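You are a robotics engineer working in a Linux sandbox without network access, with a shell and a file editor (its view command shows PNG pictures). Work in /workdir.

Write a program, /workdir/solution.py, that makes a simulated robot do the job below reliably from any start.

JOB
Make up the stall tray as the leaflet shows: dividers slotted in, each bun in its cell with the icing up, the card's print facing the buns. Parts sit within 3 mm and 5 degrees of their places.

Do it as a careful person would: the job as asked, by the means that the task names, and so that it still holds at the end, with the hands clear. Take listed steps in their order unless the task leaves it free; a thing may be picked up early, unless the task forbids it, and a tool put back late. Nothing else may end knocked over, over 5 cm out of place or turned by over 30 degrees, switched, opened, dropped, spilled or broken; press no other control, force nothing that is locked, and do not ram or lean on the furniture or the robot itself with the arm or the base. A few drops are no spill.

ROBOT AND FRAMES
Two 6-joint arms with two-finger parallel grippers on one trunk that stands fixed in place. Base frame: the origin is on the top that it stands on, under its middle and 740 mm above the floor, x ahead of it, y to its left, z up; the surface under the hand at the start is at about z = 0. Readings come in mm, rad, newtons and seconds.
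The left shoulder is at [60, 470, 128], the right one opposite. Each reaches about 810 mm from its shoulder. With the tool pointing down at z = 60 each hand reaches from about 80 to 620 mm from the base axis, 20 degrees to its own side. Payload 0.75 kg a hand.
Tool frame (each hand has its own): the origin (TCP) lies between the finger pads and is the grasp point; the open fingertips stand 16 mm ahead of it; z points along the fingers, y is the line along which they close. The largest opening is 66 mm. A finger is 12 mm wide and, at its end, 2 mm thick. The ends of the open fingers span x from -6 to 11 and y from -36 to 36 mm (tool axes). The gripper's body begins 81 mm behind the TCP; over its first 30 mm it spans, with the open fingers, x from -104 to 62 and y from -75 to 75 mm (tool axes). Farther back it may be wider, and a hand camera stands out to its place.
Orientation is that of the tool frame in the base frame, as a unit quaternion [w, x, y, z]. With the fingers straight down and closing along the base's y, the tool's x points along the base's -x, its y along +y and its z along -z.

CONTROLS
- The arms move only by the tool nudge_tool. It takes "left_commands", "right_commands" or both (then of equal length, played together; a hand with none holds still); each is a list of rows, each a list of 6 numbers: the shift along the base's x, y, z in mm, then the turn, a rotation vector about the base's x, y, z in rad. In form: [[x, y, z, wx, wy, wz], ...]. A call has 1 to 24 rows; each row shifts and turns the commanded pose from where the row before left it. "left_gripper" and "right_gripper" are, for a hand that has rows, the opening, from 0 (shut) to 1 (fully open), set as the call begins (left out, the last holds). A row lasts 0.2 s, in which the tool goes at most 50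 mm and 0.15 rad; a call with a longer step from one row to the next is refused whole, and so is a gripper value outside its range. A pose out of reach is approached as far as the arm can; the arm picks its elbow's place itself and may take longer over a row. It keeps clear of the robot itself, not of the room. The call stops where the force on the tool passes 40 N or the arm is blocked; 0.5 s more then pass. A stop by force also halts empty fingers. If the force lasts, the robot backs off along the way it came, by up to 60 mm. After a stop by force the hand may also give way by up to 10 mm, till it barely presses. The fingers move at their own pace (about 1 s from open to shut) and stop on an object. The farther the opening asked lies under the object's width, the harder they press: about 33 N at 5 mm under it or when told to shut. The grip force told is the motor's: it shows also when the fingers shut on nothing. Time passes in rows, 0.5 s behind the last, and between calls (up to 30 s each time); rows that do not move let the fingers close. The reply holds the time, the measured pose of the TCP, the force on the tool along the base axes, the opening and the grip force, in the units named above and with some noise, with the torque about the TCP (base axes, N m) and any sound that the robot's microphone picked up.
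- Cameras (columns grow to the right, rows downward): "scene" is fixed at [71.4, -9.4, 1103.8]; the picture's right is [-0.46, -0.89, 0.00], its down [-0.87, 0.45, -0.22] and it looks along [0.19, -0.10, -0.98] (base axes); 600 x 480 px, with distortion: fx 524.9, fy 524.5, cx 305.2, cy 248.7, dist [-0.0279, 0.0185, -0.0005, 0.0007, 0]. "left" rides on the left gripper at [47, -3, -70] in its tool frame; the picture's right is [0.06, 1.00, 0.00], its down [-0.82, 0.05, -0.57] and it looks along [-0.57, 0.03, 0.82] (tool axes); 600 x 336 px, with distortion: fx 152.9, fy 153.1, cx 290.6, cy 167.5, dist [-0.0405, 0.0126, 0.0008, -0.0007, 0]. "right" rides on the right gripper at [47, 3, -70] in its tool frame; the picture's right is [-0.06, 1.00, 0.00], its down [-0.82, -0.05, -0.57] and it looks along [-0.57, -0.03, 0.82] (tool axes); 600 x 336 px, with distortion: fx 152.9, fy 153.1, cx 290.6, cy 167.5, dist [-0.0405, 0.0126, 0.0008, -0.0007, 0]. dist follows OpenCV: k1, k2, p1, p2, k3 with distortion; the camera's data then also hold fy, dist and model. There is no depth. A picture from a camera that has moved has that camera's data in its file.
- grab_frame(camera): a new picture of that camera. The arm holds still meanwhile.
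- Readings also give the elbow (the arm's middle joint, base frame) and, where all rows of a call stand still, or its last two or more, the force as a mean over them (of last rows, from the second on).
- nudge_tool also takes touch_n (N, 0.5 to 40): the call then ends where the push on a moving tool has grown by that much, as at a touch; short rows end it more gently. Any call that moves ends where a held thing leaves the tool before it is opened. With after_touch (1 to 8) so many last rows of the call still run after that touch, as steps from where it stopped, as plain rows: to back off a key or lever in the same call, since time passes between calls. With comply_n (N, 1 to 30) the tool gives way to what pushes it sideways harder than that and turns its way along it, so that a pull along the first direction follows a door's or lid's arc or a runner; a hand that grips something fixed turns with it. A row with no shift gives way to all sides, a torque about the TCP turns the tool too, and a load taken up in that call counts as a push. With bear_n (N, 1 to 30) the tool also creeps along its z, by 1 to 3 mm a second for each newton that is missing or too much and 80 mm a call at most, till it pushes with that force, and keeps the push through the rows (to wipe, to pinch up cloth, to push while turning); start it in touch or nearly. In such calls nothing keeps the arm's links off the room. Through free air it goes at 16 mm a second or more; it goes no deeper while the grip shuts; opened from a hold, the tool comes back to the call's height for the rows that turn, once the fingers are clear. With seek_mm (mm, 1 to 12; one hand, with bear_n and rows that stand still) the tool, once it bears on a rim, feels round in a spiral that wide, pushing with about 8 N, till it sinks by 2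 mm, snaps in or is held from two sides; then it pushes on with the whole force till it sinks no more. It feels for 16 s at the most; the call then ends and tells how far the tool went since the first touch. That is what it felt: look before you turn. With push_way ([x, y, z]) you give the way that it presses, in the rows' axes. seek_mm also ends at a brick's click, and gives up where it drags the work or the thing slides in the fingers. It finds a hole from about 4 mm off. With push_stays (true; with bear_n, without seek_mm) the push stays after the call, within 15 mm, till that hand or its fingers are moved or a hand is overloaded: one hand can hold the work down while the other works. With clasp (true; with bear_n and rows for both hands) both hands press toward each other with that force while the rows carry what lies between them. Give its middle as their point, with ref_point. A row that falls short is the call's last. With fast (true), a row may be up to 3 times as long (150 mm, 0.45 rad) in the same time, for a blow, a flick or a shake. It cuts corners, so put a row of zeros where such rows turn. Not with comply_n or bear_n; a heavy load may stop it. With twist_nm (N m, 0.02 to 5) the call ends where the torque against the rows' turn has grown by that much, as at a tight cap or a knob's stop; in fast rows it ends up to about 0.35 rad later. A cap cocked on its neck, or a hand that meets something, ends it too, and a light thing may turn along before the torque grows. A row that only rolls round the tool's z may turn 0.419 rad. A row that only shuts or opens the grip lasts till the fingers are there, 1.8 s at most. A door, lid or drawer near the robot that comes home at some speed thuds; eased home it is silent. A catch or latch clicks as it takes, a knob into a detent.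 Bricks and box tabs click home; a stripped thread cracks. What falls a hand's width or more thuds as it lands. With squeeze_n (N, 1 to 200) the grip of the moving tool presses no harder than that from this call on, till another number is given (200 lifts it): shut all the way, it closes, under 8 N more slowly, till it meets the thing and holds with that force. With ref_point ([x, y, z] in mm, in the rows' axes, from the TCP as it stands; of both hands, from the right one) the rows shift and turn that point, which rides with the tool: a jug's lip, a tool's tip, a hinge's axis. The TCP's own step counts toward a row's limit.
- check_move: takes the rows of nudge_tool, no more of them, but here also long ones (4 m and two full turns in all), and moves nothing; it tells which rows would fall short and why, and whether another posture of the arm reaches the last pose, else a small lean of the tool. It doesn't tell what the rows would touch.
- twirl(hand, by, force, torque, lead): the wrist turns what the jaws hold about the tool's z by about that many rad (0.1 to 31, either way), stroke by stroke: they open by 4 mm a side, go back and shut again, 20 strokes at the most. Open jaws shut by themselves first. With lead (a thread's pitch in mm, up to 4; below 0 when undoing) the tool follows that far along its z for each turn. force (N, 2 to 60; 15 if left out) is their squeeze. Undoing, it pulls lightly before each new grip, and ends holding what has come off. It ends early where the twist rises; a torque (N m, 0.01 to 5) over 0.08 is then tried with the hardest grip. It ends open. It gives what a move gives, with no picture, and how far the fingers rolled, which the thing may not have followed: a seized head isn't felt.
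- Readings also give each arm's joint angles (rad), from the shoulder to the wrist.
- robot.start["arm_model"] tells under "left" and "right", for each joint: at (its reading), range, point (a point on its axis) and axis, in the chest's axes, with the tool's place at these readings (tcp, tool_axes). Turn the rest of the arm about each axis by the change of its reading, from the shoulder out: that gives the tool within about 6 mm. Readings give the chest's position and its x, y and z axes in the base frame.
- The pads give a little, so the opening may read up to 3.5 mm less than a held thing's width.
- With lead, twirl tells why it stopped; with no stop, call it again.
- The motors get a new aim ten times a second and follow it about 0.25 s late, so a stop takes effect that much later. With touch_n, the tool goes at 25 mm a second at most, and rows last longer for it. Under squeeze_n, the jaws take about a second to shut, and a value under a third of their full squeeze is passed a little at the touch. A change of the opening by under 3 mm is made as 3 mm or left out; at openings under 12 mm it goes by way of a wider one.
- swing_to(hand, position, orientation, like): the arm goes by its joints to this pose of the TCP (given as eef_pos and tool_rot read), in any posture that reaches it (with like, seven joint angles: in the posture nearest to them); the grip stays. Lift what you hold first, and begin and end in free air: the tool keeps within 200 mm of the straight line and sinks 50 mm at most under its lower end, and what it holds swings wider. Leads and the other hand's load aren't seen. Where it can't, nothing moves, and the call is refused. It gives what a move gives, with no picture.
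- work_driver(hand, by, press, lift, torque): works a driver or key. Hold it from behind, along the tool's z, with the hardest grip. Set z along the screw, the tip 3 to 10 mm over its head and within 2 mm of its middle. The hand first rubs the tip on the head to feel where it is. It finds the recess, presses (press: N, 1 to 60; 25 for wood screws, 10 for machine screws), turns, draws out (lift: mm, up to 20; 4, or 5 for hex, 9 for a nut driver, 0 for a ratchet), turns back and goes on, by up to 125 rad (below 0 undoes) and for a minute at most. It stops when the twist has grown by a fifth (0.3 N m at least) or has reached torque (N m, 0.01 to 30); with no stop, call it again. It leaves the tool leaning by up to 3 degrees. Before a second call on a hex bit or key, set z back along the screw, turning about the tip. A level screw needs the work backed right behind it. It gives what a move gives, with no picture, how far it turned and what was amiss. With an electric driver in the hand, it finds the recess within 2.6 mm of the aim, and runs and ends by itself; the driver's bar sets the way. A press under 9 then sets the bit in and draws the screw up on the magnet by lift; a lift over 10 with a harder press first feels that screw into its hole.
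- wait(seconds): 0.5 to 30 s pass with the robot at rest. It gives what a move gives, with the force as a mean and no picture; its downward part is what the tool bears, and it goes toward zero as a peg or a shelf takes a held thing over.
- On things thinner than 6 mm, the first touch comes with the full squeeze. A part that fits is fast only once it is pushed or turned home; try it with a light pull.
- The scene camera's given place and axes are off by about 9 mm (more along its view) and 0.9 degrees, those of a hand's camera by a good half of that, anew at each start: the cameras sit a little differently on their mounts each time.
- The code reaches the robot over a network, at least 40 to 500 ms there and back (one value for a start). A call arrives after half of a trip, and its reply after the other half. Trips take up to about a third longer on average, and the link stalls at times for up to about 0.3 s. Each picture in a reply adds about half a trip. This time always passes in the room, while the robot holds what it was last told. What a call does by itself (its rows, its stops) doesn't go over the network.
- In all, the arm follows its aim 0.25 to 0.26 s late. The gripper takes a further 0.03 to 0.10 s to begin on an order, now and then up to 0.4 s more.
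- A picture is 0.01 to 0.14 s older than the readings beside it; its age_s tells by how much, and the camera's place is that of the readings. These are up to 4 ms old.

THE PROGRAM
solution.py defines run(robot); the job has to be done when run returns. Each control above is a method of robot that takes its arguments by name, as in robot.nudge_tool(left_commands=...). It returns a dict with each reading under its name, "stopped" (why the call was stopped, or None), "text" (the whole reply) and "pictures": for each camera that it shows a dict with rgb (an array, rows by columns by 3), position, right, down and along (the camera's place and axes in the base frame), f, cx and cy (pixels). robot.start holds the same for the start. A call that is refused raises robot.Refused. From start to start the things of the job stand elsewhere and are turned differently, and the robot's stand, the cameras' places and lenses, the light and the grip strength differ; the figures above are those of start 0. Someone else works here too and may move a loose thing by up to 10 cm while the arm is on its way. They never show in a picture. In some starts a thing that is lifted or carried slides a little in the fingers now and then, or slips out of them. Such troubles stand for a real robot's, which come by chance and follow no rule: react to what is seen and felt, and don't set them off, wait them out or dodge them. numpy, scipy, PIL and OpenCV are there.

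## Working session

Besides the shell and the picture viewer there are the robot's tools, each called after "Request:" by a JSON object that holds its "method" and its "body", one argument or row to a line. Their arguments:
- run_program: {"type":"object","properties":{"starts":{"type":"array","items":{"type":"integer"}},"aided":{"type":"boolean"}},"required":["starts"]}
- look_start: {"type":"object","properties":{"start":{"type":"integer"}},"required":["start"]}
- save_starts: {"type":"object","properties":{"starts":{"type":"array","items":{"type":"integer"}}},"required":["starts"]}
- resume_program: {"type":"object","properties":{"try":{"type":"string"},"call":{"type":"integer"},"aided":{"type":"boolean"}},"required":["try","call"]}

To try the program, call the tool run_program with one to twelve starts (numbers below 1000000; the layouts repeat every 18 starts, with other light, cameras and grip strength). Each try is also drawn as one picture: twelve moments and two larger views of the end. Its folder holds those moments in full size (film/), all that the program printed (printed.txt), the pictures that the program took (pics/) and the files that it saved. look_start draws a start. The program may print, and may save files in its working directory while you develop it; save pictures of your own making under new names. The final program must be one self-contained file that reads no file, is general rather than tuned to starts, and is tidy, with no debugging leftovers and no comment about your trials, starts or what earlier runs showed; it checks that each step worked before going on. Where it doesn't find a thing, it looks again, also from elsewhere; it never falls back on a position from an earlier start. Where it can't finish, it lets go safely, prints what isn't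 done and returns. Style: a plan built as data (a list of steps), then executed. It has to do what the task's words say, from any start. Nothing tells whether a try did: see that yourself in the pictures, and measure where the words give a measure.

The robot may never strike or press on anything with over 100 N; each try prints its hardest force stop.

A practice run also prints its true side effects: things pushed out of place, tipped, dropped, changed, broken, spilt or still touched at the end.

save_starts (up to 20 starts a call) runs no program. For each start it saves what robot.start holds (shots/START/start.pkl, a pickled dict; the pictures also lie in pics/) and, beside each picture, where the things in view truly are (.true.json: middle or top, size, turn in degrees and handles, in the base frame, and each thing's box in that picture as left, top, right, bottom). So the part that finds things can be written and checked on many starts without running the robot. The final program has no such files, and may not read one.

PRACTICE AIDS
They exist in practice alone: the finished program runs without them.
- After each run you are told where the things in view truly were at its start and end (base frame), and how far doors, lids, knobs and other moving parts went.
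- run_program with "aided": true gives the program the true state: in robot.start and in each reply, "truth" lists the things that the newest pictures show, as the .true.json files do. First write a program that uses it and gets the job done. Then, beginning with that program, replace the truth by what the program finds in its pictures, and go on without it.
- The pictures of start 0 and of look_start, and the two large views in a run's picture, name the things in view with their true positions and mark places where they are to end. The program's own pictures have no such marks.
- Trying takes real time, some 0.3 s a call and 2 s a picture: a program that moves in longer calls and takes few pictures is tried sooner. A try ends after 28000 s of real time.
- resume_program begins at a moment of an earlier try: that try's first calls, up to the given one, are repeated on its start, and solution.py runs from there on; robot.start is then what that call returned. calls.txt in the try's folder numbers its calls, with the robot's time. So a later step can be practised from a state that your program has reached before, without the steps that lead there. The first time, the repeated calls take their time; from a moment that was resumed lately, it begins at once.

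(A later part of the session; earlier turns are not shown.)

View /workdir/v/m0.png

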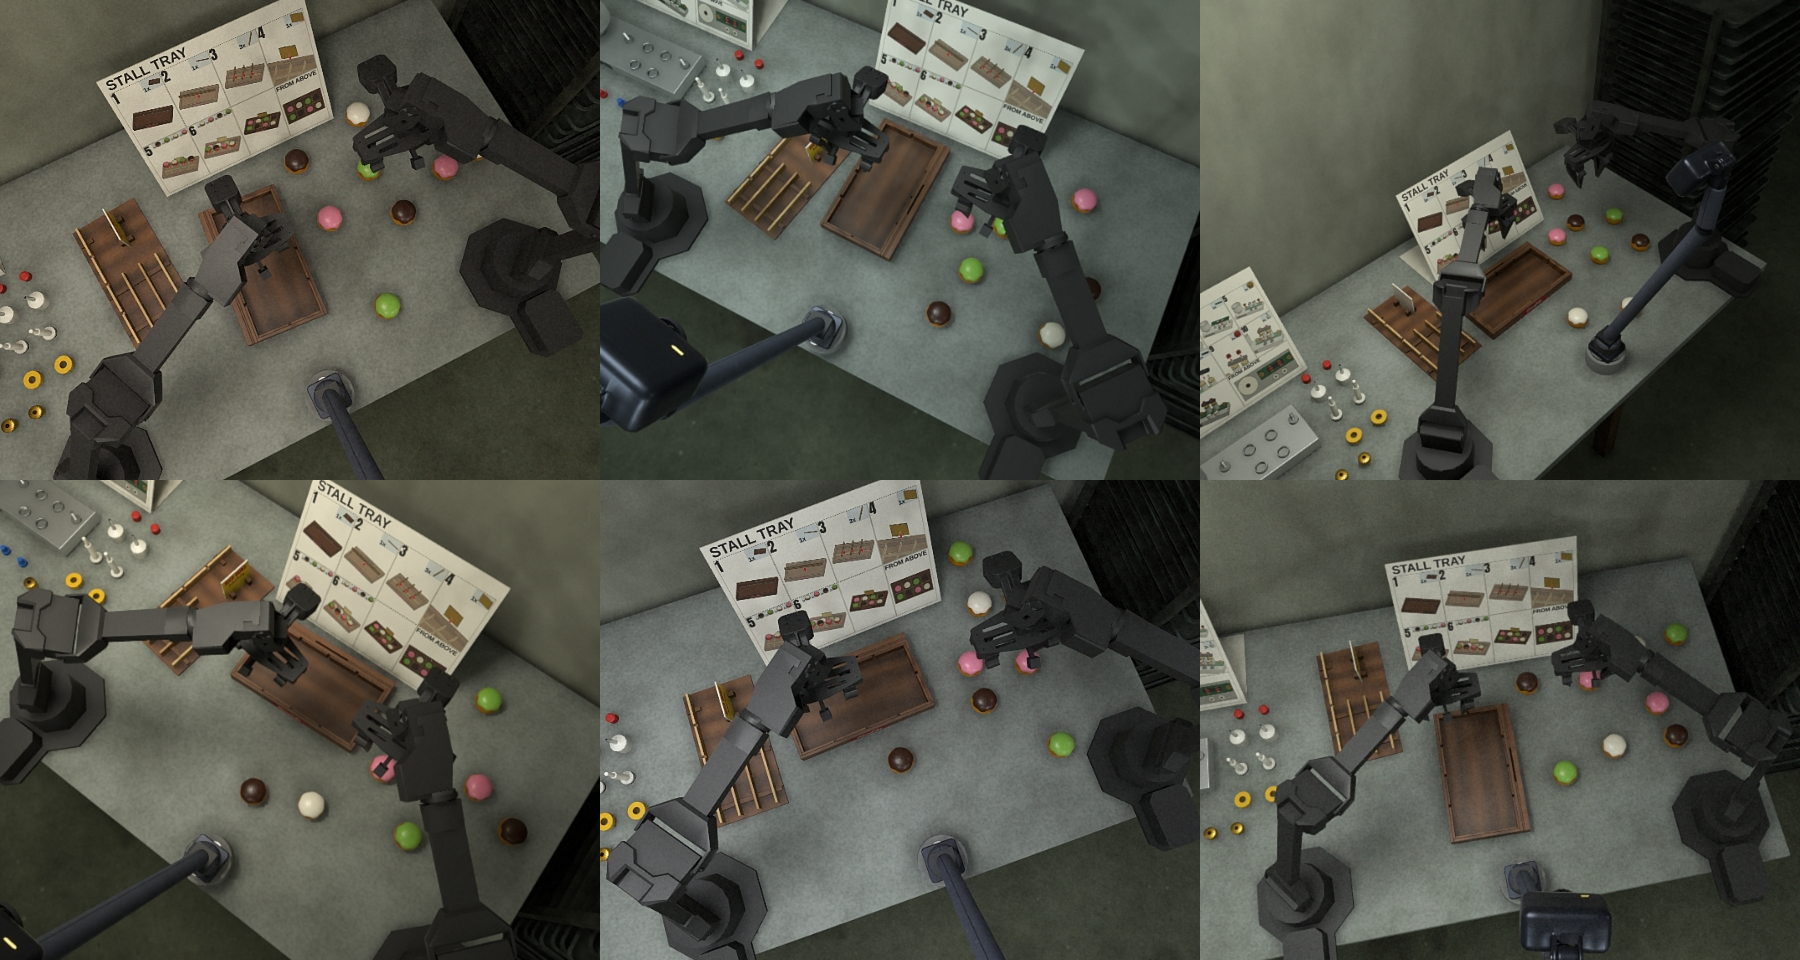

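View /workdir/v/m1.png

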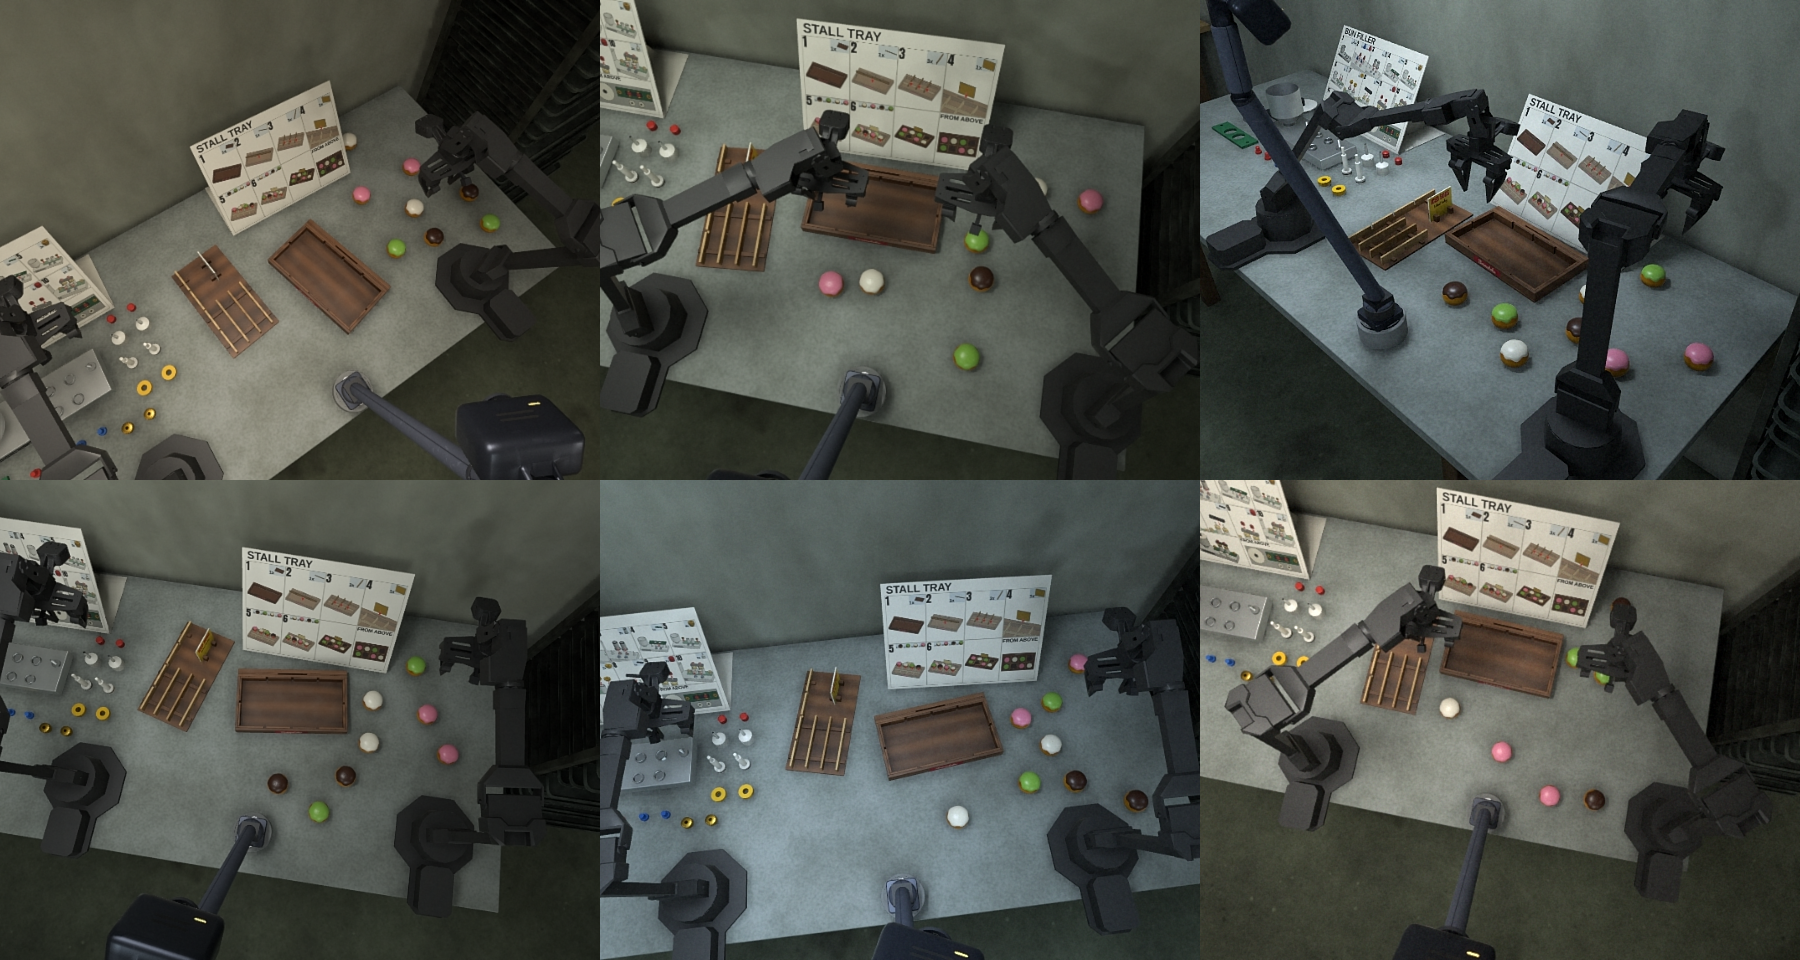

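View /workdir/v/m2.png

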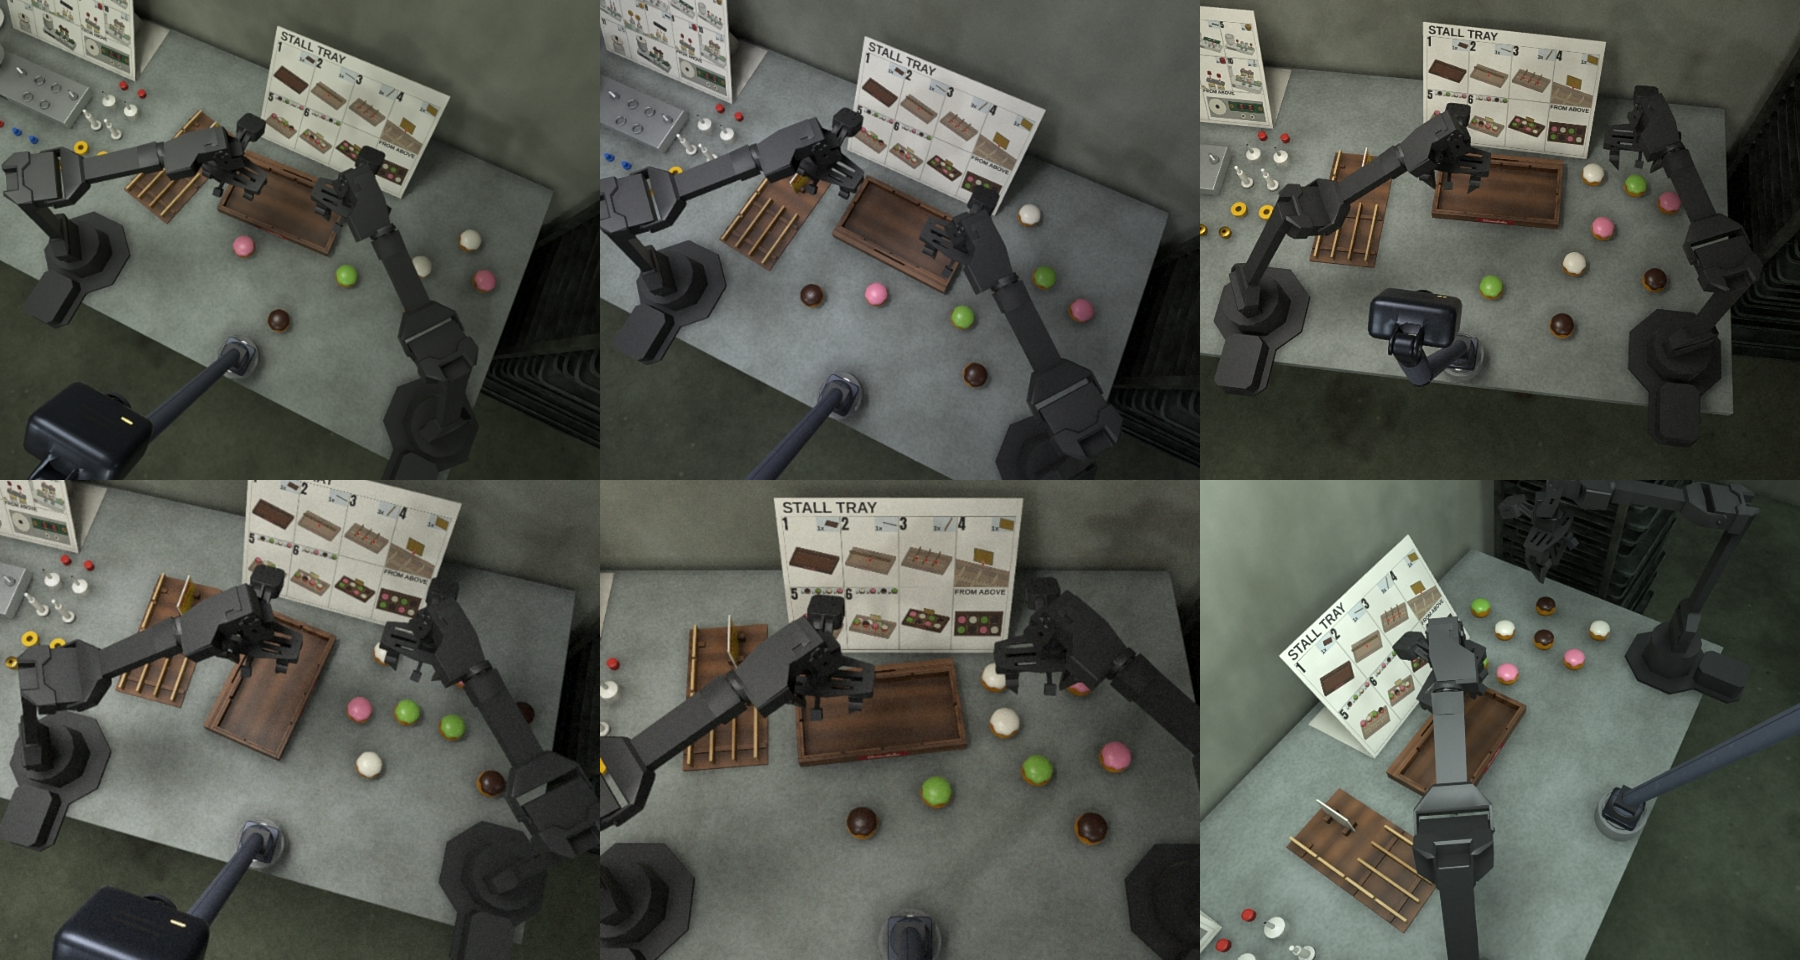

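Request:
{"method": "look_start", "body": {
  "start": 5
}}

```text
time: 0.0
left_eef_pos: [342.4, 91.8, 215.3]
left_tool_rot: [-0.003, 0.001, 1.0, 0.005]
left_wrist_force: [-0.3, -0.7, 1.0]
left_moment: [0.04, 0.01, 0.01]
left_opening: 65.9
left_gripper_force: 0.0
left_joint angles: [0.929, 0.421, 0.0, 1.025, 0.0, 1.71, 0.929]
left_elbow: [166.2, 328.1, 377.9]
right_eef_pos: [364.9, -205.0, 216.9]
right_tool_rot: [-0.003, 0.0, 1.0, -0.004]
right_wrist_force: [-0.1, -0.4, 0.3]
right_moment: [0.02, 0.02, 0.02]
right_opening: 65.9
right_gripper_force: 0.1
right_joint angles: [0.716, 0.159, 0.0, 1.407, 0.0, 1.587, 0.716]
right_elbow: [139.9, -400.0, 415.3]
chest position: [0.3, 0.0, 128.2]
chest axes: [[1.0, -0.0002, 0.0], [0.0002, 1.0, 0.0], [0.0, 0.0, 1.0]]
pictures: runs/002_start5/pics/000_scene.png, runs/002_start5/pics/000_right.png, runs/002_start5/pics/000_left.png
```

View /workdir/runs/002_start5/pics/000_scene.png

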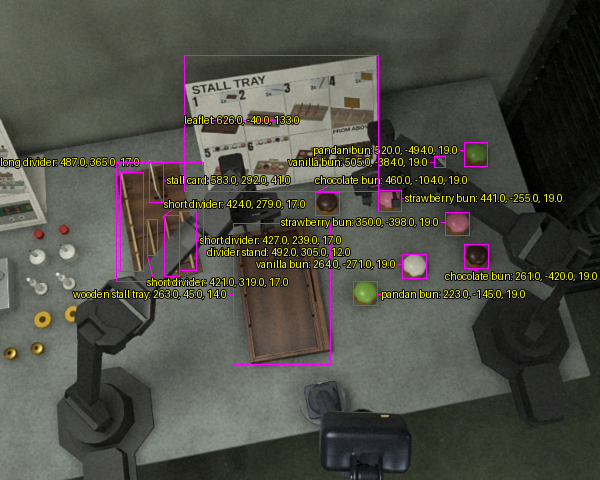

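```bash
cd /workdir; ls -R runs | head -30; python3 -c "
import cv2,numpy as np
a=cv2.imread('shots/16/pics/000_scene.png')[10:300,160:440]
b=cv2.imread('shots/8/pics/000_scene.png')[150:320,130:400]
a=cv2.resize(a,None,fx=4,fy=4,interpolation=cv2.INTER_CUBIC)
b=cv2.resize(b,None,fx=5,fy=5,interpolation=cv2.INTER_CUBIC)
cv2.imwrite('v/a.png',a);cv2.imwrite('v/b.png',np.clip(b*1.5,0,255).astype(np.uint8))
"
```

```text
runs:
002_start5

runs/002_start5:
pics

runs/002_start5/pics:
000_left.json
000_left.png
000_right.json
000_right.png
000_scene.json
000_scene.png
```

View /workdir/v/b.png

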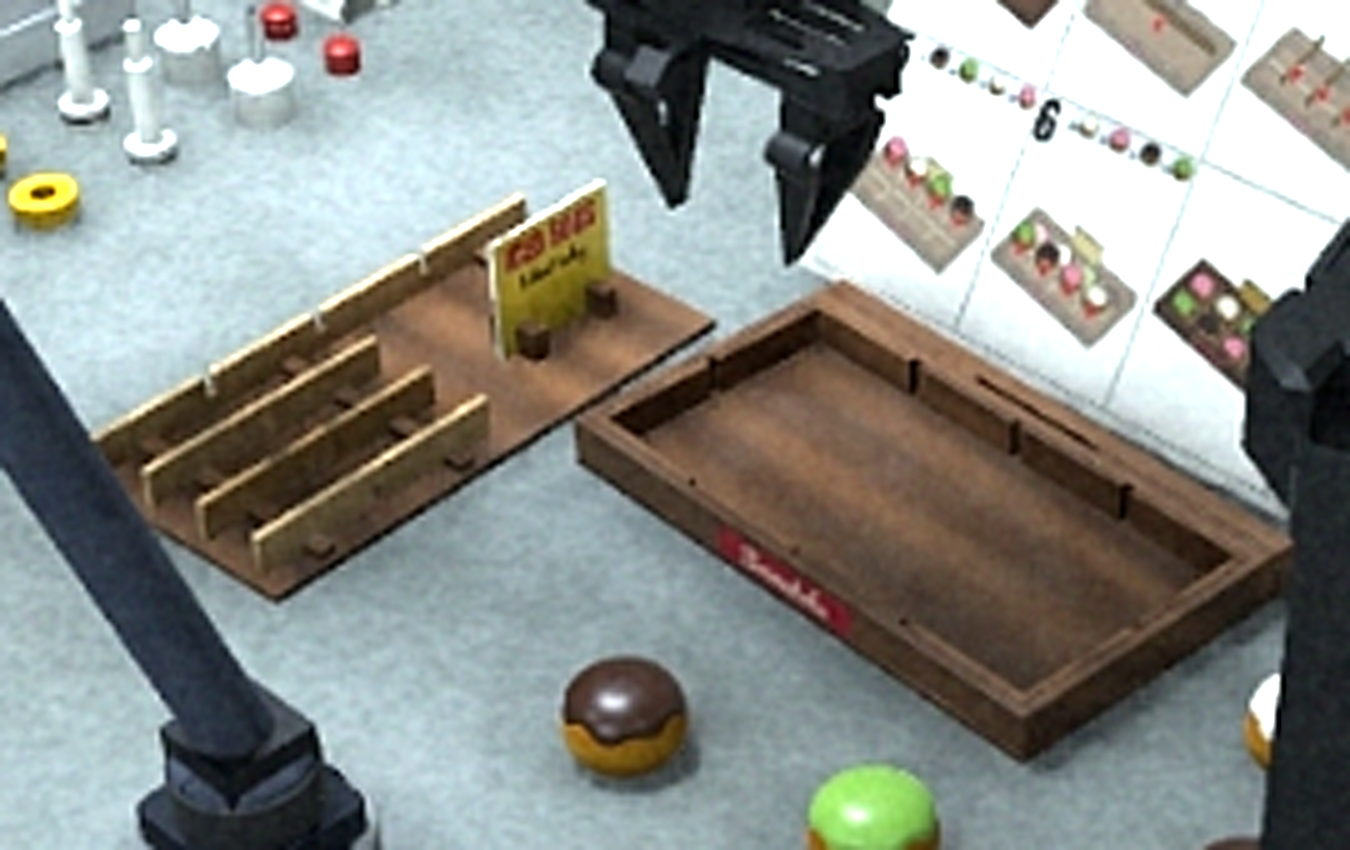

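```bash
cd /workdir; cat > solution.py <<'EOF'
import numpy as np, pickle, os, time
from scipy.spatial.transform import Rotation as Ro
def quat(q): return Ro.from_quat([q[1],q[2],q[3],q[0]]).as_matrix()
def down(yaw, lean=0.0):
    return Ro.from_euler('z',yaw,degrees=True).as_matrix()@Ro.from_euler('y',-lean,degrees=True).as_matrix()@np.diag([-1.,1,-1])
LOG=[]
def run(robot):
    print(os.getcwd(), os.path.exists('/workdir/shots'), [a for a in dir(robot) if not a.startswith('_')])
    st=robot.start
    last=[st]
    cmd={h:(np.array(st[h+'_eef_pos']),quat(st[h+'_tool_rot'])) for h in('left','right')}
    def go(h,p,R,**k):
        p=np.array(p,float)
        p0,R0=cmd[h]; d=p-p0; w=Ro.from_matrix(R@R0.T).as_rotvec()
        n=int(max(np.ceil(np.linalg.norm(d)/35),np.ceil(np.linalg.norm(w)/0.12),1))
        rows=[list(np.r_[d,w]/n)]*n+[[0]*6]*2
        while rows:
            r=robot.nudge_tool(**{h+'_commands':rows[:24]},**k); rows=rows[24:]
        cmd[h]=(p,R); last[0]=r
        e=Ro.from_matrix(quat(r[h+'_tool_rot'])@R.T).as_rotvec()
        print(h,'t',r['time'],'to',p,'err',np.round(np.array(r[h+'_eef_pos'])-p,1),np.round(np.degrees(e),2),r[h+'_wrist_force'],r['stopped'],list(r['pictures']))
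        LOG.append(('go',h,p,R,r))
        return r
    def pic(c):
        r=robot.grab_frame(camera=c); LOG.append(('pic',c,r)); print('pic',c,r['time']); return r
    T={t['name']:t for t in st['truth']}
    tr=np.array(T['wooden stall tray']['centre'])
    r=go('left',[330,330,200],down(0)); print(r['text']); r=pic('left'); print(r['text']); print(r.keys())
    go('left',[330,300,100],down(0)); pic('left')
    go('left',[330,300,100],down(0),left_gripper=0.0); pic('left')
    go('left',[440,300,130],down(90),left_gripper=1.0); pic('left')
    go('left',[340,200,90],down(90)); pic('left')
    go('left',[340,200,200],down(0))
    go('left',[300,450,250],down(0))
    go('right',[370,-43,200],down(0)); pic('right')
    go('right',[370,-43,120],down(0)); pic('right')
    go('right',[400,-43,60],down(0)); pic('right')
    go('right',[330,-43,60],down(0)); pic('right')
    go('right',[370,-100,60],down(-90)); pic('right')
    go('right',[370,-100,120],down(0)); 
    go('right',[420,-130,150],down(0,40)); pic('right')
    pic('scene')
    print(robot.check_move(right_commands=[[100,300,0,0,0,0]])['text'])
    pickle.dump(LOG,open('log.pkl','wb'))
EOF
python3 - <<'EOF'
import cv2,numpy as np,json,pickle
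out=[]
for i in range(18):
    s=pickle.load(open(f'shots/{i}/start.pkl','rb'))
    p=s['pictures']['scene']
    im=p['rgb'][...,::-1]
    g=cv2.cvtColor(im,cv2.COLOR_BGR2GRAY)
    if i==0:
        ref=pickle.load(open(f'shots/16/start.pkl','rb'))['pictures']['scene']['rgb'][...,::-1]
        gr=cv2.cvtColor(ref,cv2.COLOR_BGR2GRAY); m=np.zeros_like(gr); m[18:170,175:420]=255
        sift=cv2.SIFT_create(); kr,dr=sift.detectAndCompute(gr,m)
    k,d=sift.detectAndCompute(g,None)
    ms=[a for a,b in cv2.BFMatcher().knnMatch(dr,d,k=2) if a.distance<0.8*b.distance]
    H,inl=cv2.findHomography(np.float32([k[a.trainIdx].pt for a in ms]),np.float32([kr[a.queryIdx].pt for a in ms]),cv2.RANSAC,3)
    S=np.array([[2,0,-2*290],[0,2,-2*105],[0,0,1.]])
    out.append(cv2.warpPerspective(im,S@H,(260,130),flags=cv2.INTER_CUBIC))
cv2.imwrite('v/a.png',np.vstack([np.hstack(out[j*6:j*6+6]) for j in range(3)]))
EOF
```

```text
(no output)
```

Request:
{"method": "run_program", "body": {
  "starts": [9],
  "aided": true
}}

```text
start 9: the program crashed; ended at 3 s after 2 calls; force stops 0; side effects: none; picture: runs/003_start9/film.png
truly, at the start (base frame, mm): wooden stall tray middle [367.0, -43.0, 14.0], turned -82.0 degrees; long divider middle [417.0, 325.0, 17.0], turned -15.0 degrees; short divider middle [339.0, 305.0, 17.0], turned -15.0 degrees; short divider middle [328.0, 266.0, 17.0], turned -15.0 degrees; short divider middle [318.0, 228.0, 17.0], turned -15.0 degrees; stall card middle [483.0, 224.0, 41.0], turned -15.0 degrees; strawberry bun middle [282.0, -486.0, 19.0], turned -164.0 degrees; vanilla bun middle [402.0, -267.0, 19.0], turned -51.0 degrees; pandan bun middle [76.0, -161.0, 19.0], turned 51.0 degrees; chocolate bun middle [133.0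, -43.0, 19.0], turned 53.0 degrees; pandan bun middle [526.0, -377.0, 19.0], turned -117.0 degrees; chocolate bun middle [181.0, -218.0, 19.0], turned 141.0 degrees; strawberry bun middle [386.0, -422.0, 19.0], turned -69.0 degrees; vanilla bun middle [281.0, -269.0, 19.0], turned 87.0 degrees; nozzle middle [400.0, 470.0, 34.0], turned -90.0 degrees; piston middle [325.0, 475.0, 44.0], turned -90.0 degrees
truly, at the end (base frame, mm): wooden stall tray middle [367.0, -43.0, 14.0], turned -82.0 degrees; long divider middle [417.0, 325.0, 17.0], turned -15.0 degrees; short divider middle [339.0, 305.0, 17.0], turned -15.0 degrees; short divider middle [328.0, 266.0, 17.0], turned -15.0 degrees; short divider middle [318.0, 228.0, 17.0], turned -15.0 degrees; stall card middle [483.0, 224.0, 41.0], turned -15.0 degrees; strawberry bun middle [282.0, -486.0, 19.0], turned -164.0 degrees; vanilla bun middle [402.0, -267.0, 19.0], turned -51.0 degrees; pandan bun middle [76.0, -161.0, 19.0], turned 51.0 degrees; chocolate bun middle [133.0, -43.0, 19.0], turned 53.0 degrees; pandan bun middle [526.0, -377.0, 19.0], turned -117.0 degrees; chocolate bun middle [181.0, -218.0, 19.0], turned 141.0 degrees; strawberry bun middle [386.0, -422.0, 19.0], turned -69.0 degrees; vanilla bun middle [281.0, -269.0, 19.0], turned 87.0 degrees; divider stand middle [401.0, 267.0, 12.0], turned -105.0 degrees; piston middle [325.0, 475.0, 44.0], turned -90.0 degrees
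/workdir/runs/003_start9 True ['Refused', 'start']
left t 2.2 to [330. 330. 200.] err [-1.1  1.2 -1.7] [ 0.57  0.46 -0.11] [8.6, -3.3, 2.6] None []
time: 2.2
left_eef_pos: [328.9, 331.2, 198.3]
left_tool_rot: [-0.004, 0.001, 1.0, 0.005]
left_wrist_force: [8.6, -3.3, 2.6]
left_mean force: [7.5, -3.63, 3.09]
left_moment: [0.08, 0.27, -0.02]
left_opening: 66.0
left_gripper_force: 0.0
left_joint angles: [0.48, -0.171, 0.0, 1.862, -0.003, 1.464, 0.478]
left_elbow: [67.0, 467.0, 434.1]
right_eef_pos: [405.2, -415.0, 280.6]
right_tool_rot: [-0.005, -0.001, 1.0, -0.002]
right_wrist_force: [1.0, -0.1, 0.3]
right_mean force: [0.27, -0.01, 0.37]
right_moment: [0.02, -0.06, 0.01]
right_opening: 66.0
right_gripper_force: 0.1
right_joint angles: [0.159, -0.01, 0.0, 1.408, -0.002, 1.756, 0.157]
right_elbow: [116.0, -461.1, 428.9]
left joints allow a turn about the tool's z of: [3.491, -2.443]
chest position: [0.0, -0.1, 128.1]
chest axes: [[1.0, 0.0, 0.0], [0.0, 1.0, 0.0], [0.0, 0.0, 1.0]]
Traceback (most recent call last):
  File "solution.py", line 28, in run
    r=go('left',[330,330,200],down(0)); print(r['text']); r=pic('left'); print(r['text']); print(r.keys())
                                                            ~~~^^^^^^^^
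  File "solution.py", line 25, in pic
    r=robot.grab_frame(camera=c); LOG.append(('pic',c,r)); print('pic',c,r['time']); return r
                                                                         ~^^^^^^^^
KeyError: 'time'
```

View /workdir/v/a.png

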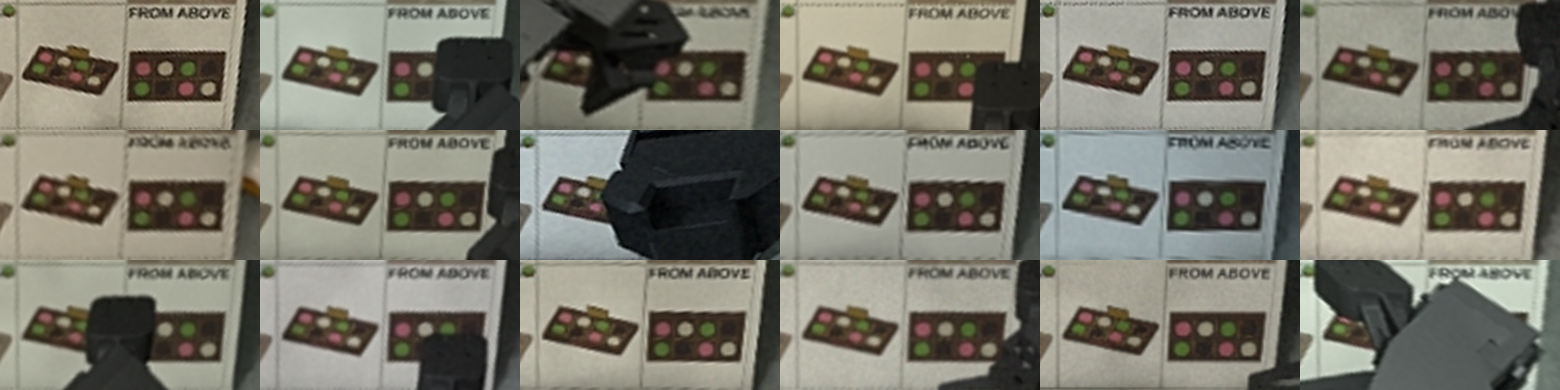

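```bash
cd /workdir; sed -i "s/print('pic',c,r\['time'\])/print('pic',c)/; s/print(r\['text'\]); r=pic/r=pic/" solution.py
```

```text
(no output)
```

Request:
{"method": "run_program", "body": {
  "starts": [9],
  "aided": true
}}

```text
start 9: the program ran to its end; ended at 52 s after 27 calls; force stops 0; side effects: none; picture: runs/004_start9/film.png
truly, at the start (base frame, mm): wooden stall tray middle [367.0, -43.0, 14.0], turned -82.0 degrees; long divider middle [417.0, 325.0, 17.0], turned -15.0 degrees; short divider middle [339.0, 305.0, 17.0], turned -15.0 degrees; short divider middle [328.0, 266.0, 17.0], turned -15.0 degrees; short divider middle [318.0, 228.0, 17.0], turned -15.0 degrees; stall card middle [483.0, 224.0, 41.0], turned -15.0 degrees; strawberry bun middle [282.0, -486.0, 19.0], turned -164.0 degrees; vanilla bun middle [402.0, -267.0, 19.0], turned -51.0 degrees; pandan bun middle [76.0, -161.0, 19.0], turned 51.0 degrees; chocolate bun middle [133.0, -43.0, 19.0], turned 53.0 degrees; pandan bun middle [526.0, -377.0, 19.0], turned -117.0 degrees; chocolate bun middle [181.0, -218.0, 19.0], turned 141.0 degrees; strawberry bun middle [386.0, -422.0, 19.0], turned -69.0 degrees; vanilla bun middle [281.0, -269.0, 19.0], turned 87.0 degrees; nozzle middle [400.0, 470.0, 34.0], turned -90.0 degrees; piston middle [325.0, 475.0, 44.0], turned -90.0 degrees
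truly, at the end (base frame, mm): wooden stall tray middle [367.0, -43.0, 14.0], turned -82.0 degrees; long divider middle [417.0, 325.0, 17.0], turned -15.0 degrees; short divider middle [339.0, 305.0, 17.0], turned -15.0 degrees; short divider middle [328.0, 266.0, 17.0], turned -15.0 degrees; short divider middle [318.0, 228.0, 17.0], turned -15.0 degrees; stall card middle [483.0, 224.0, 41.0], turned -15.0 degrees; strawberry bun middle [282.0, -486.0, 19.0], turned -164.0 degrees; vanilla bun middle [402.0, -267.0, 19.0], turned -51.0 degrees; pandan bun middle [76.0, -161.0, 19.0], turned 51.0 degrees; chocolate bun middle [133.0, -43.0, 19.0], turned 53.0 degrees; pandan bun middle [526.0, -377.0, 19.0], turned -117.0 degrees; chocolate bun middle [181.0, -218.0, 19.0], turned 141.0 degrees; strawberry bun middle [386.0, -422.0, 19.0], turned -69.0 degrees; vanilla bun middle [281.0, -269.0, 19.0], turned 87.0 degrees; leaflet middle [595.0, -88.0, 133.0], turned -91.0 degrees; piston middle [325.0, 475.0, 44.0], turned -90.0 degrees
/workdir/runs/004_start9 True ['Refused', 'start']
left t 2.2 to [330. 330. 200.] err [-1.3  1.2 -1.7] [ 0.57  0.46 -0.11] [8.2, -3.1, 2.2] None []
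pic left
taken
dict_keys(['stopped', 'text', 'taken', 'truth', 'pictures'])
left t 5.0 to [330. 300. 100.] err [-1.5  2.2  5.8] [ 0.   -0.69  0.  ] [1.2, 0.6, 3.7] None []
pic left
left t 8.5 to [330. 300. 100.] err [-2.3  1.8  3.7] [ 0.11 -0.46 -0.11] [1.1, -0.5, 2.1] None []
pic left
left t 13.6 to [440. 300. 130.] err [-3.7  1.7 -1.2] [ 1.13  0.49 -0.32] [-8.7, 3.9, -2.3] None []
pic left
left t 16.8 to [340. 200.  90.] err [ 0.5 -0.4 -4.6] [1.94 0.81 0.  ] [5.2, -4.8, 1.7] None []
pic left
left t 21.9 to [340. 200. 200.] err [  0.1  -0.1 -11. ] [1.83 0.92 0.23] [0.9, -0.9, -4.3] None []
left t 24.9 to [300. 450. 250.] err [ 5.3 -0.9 -2.8] [0.34 0.11 0.11] [6.7, -1.7, 1.3] None []
right t 28.5 to [370. -43. 200.] err [-0.8  2.1 -0.2] [-0.46 -0.23  0.11] [-11.5, -16.6, -7.6] None []
pic right
right t 31.4 to [370. -43. 120.] err [ -1.2   1.5 -17.4] [-2.06  1.03  0.11] [12.1, 15.9, 2.5] None []
pic right
right t 34.1 to [400. -43.  60.] err [-1.2  0.1  1.1] [-0.34 -0.23  0.  ] [-2.0, -2.4, 2.4] None []
pic right
right t 36.7 to [330. -43.  60.] err [ -3.7  -2.4 -17.7] [-2.06  0.8   0.  ] [8.4, 12.9, -0.6] None []
pic right
right t 41.7 to [ 370. -100.   60.] err [ -2.3  -3.1 -13.9] [-2.92  1.3   0.24] [9.6, 10.1, -1.6] None []
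pic right
right t 46.8 to [ 370. -100.  120.] err [ -2.2  -3.9 -19.4] [-2.29  0.92 -0.23] [0.1, -1.2, -5.5] None []
right t 49.4 to [ 420. -130.  150.] err [ -1.1  -1.6 -12.9] [-1.96  0.38  0.02] [6.9, 8.2, -0.8] None []
pic right
pic scene
right hand would fall short: row 1 (row 1: the arm is stretched; short by 142.0 mm and 0.0 rad; no clear posture reaches the last pose from here)
```

```bash
cd /workdir; ls runs/*/ runs/004*/pics runs/004*/film; cat runs/004*/calls.txt | head -8
```

```text
runs/002_start5/:
pics

runs/003_start9/:
calls.txt
film
film.png
pics
printed.txt
solution.py

runs/004_start9/:
calls.txt
film
film.png
log.pkl
pics
printed.txt
solution.py

runs/004_start9/film:
00_0s.png
01_5s.png
02_14s.png
03_14s.png
04_22s.png
05_29s.png
06_34s.png
07_42s.png
08_47s.png
09_47s.png
10_51s.png
11_52s.png

runs/004_start9/pics:
000_left.json
000_left.png
000_right.json
000_right.png
000_scene.json
000_scene.png
002_left.json
002_left.png
005_left.json
005_left.png
007_left.json
007_left.png
010_left.json
010_left.png
012_left.json
012_left.png
018_right.json
018_right.png
020_right.json
020_right.png
023_right.json
023_right.png
025_right.json
025_right.png
028_right.json
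028_right.png
032_right.json
032_right.png
033_scene.json
033_scene.png
1 2.2 s nudge_tool
2 2.8 s grab_frame
3 5.0 s nudge_tool
4 5.5 s grab_frame
5 8.5 s nudge_tool
6 9.1 s grab_frame
7 13.6 s nudge_tool
8 14.1 s grab_frame
```

```bash
cd /workdir; cat > mont.py <<'EOF'
import cv2,numpy as np,sys
def mont(ims,cols,out='v/a.png',s=1.0,gain=1.0):
    ims=[cv2.imread(i) if isinstance(i,str) else i for i in ims]
    ims=[cv2.resize(i,None,fx=s,fy=s,interpolation=cv2.INTER_CUBIC if s>=1 else cv2.INTER_AREA) for i in ims]
    h=max(i.shape[0] for i in ims); w=max(i.shape[1] for i in ims)
    rows=(len(ims)+cols-1)//cols
    M=np.zeros((rows*h,cols*w,3),np.uint8)
    for k,i in enumerate(ims): M[k//cols*h:k//cols*h+i.shape[0],k%cols*w:k%cols*w+i.shape[1]]=i
    cv2.imwrite(out,np.clip(M*float(gain),0,255).astype(np.uint8))
if __name__=='__main__':
    mont(sys.argv[4:],int(sys.argv[1]),s=float(sys.argv[2]),gain=float(sys.argv[3]))
EOF
d=runs/004_start9/pics; python3 mont.py 2 1.5 1.3 $d/002_left.png $d/007_left.png $d/010_left.png $d/012_left.png; cp v/a.png v/b.png;  python3 mont.py 2 1.5 1.3 $d/018_right.png $d/020_right.png $d/023_right.png $d/028_right.png
```

```text
(no output)
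```

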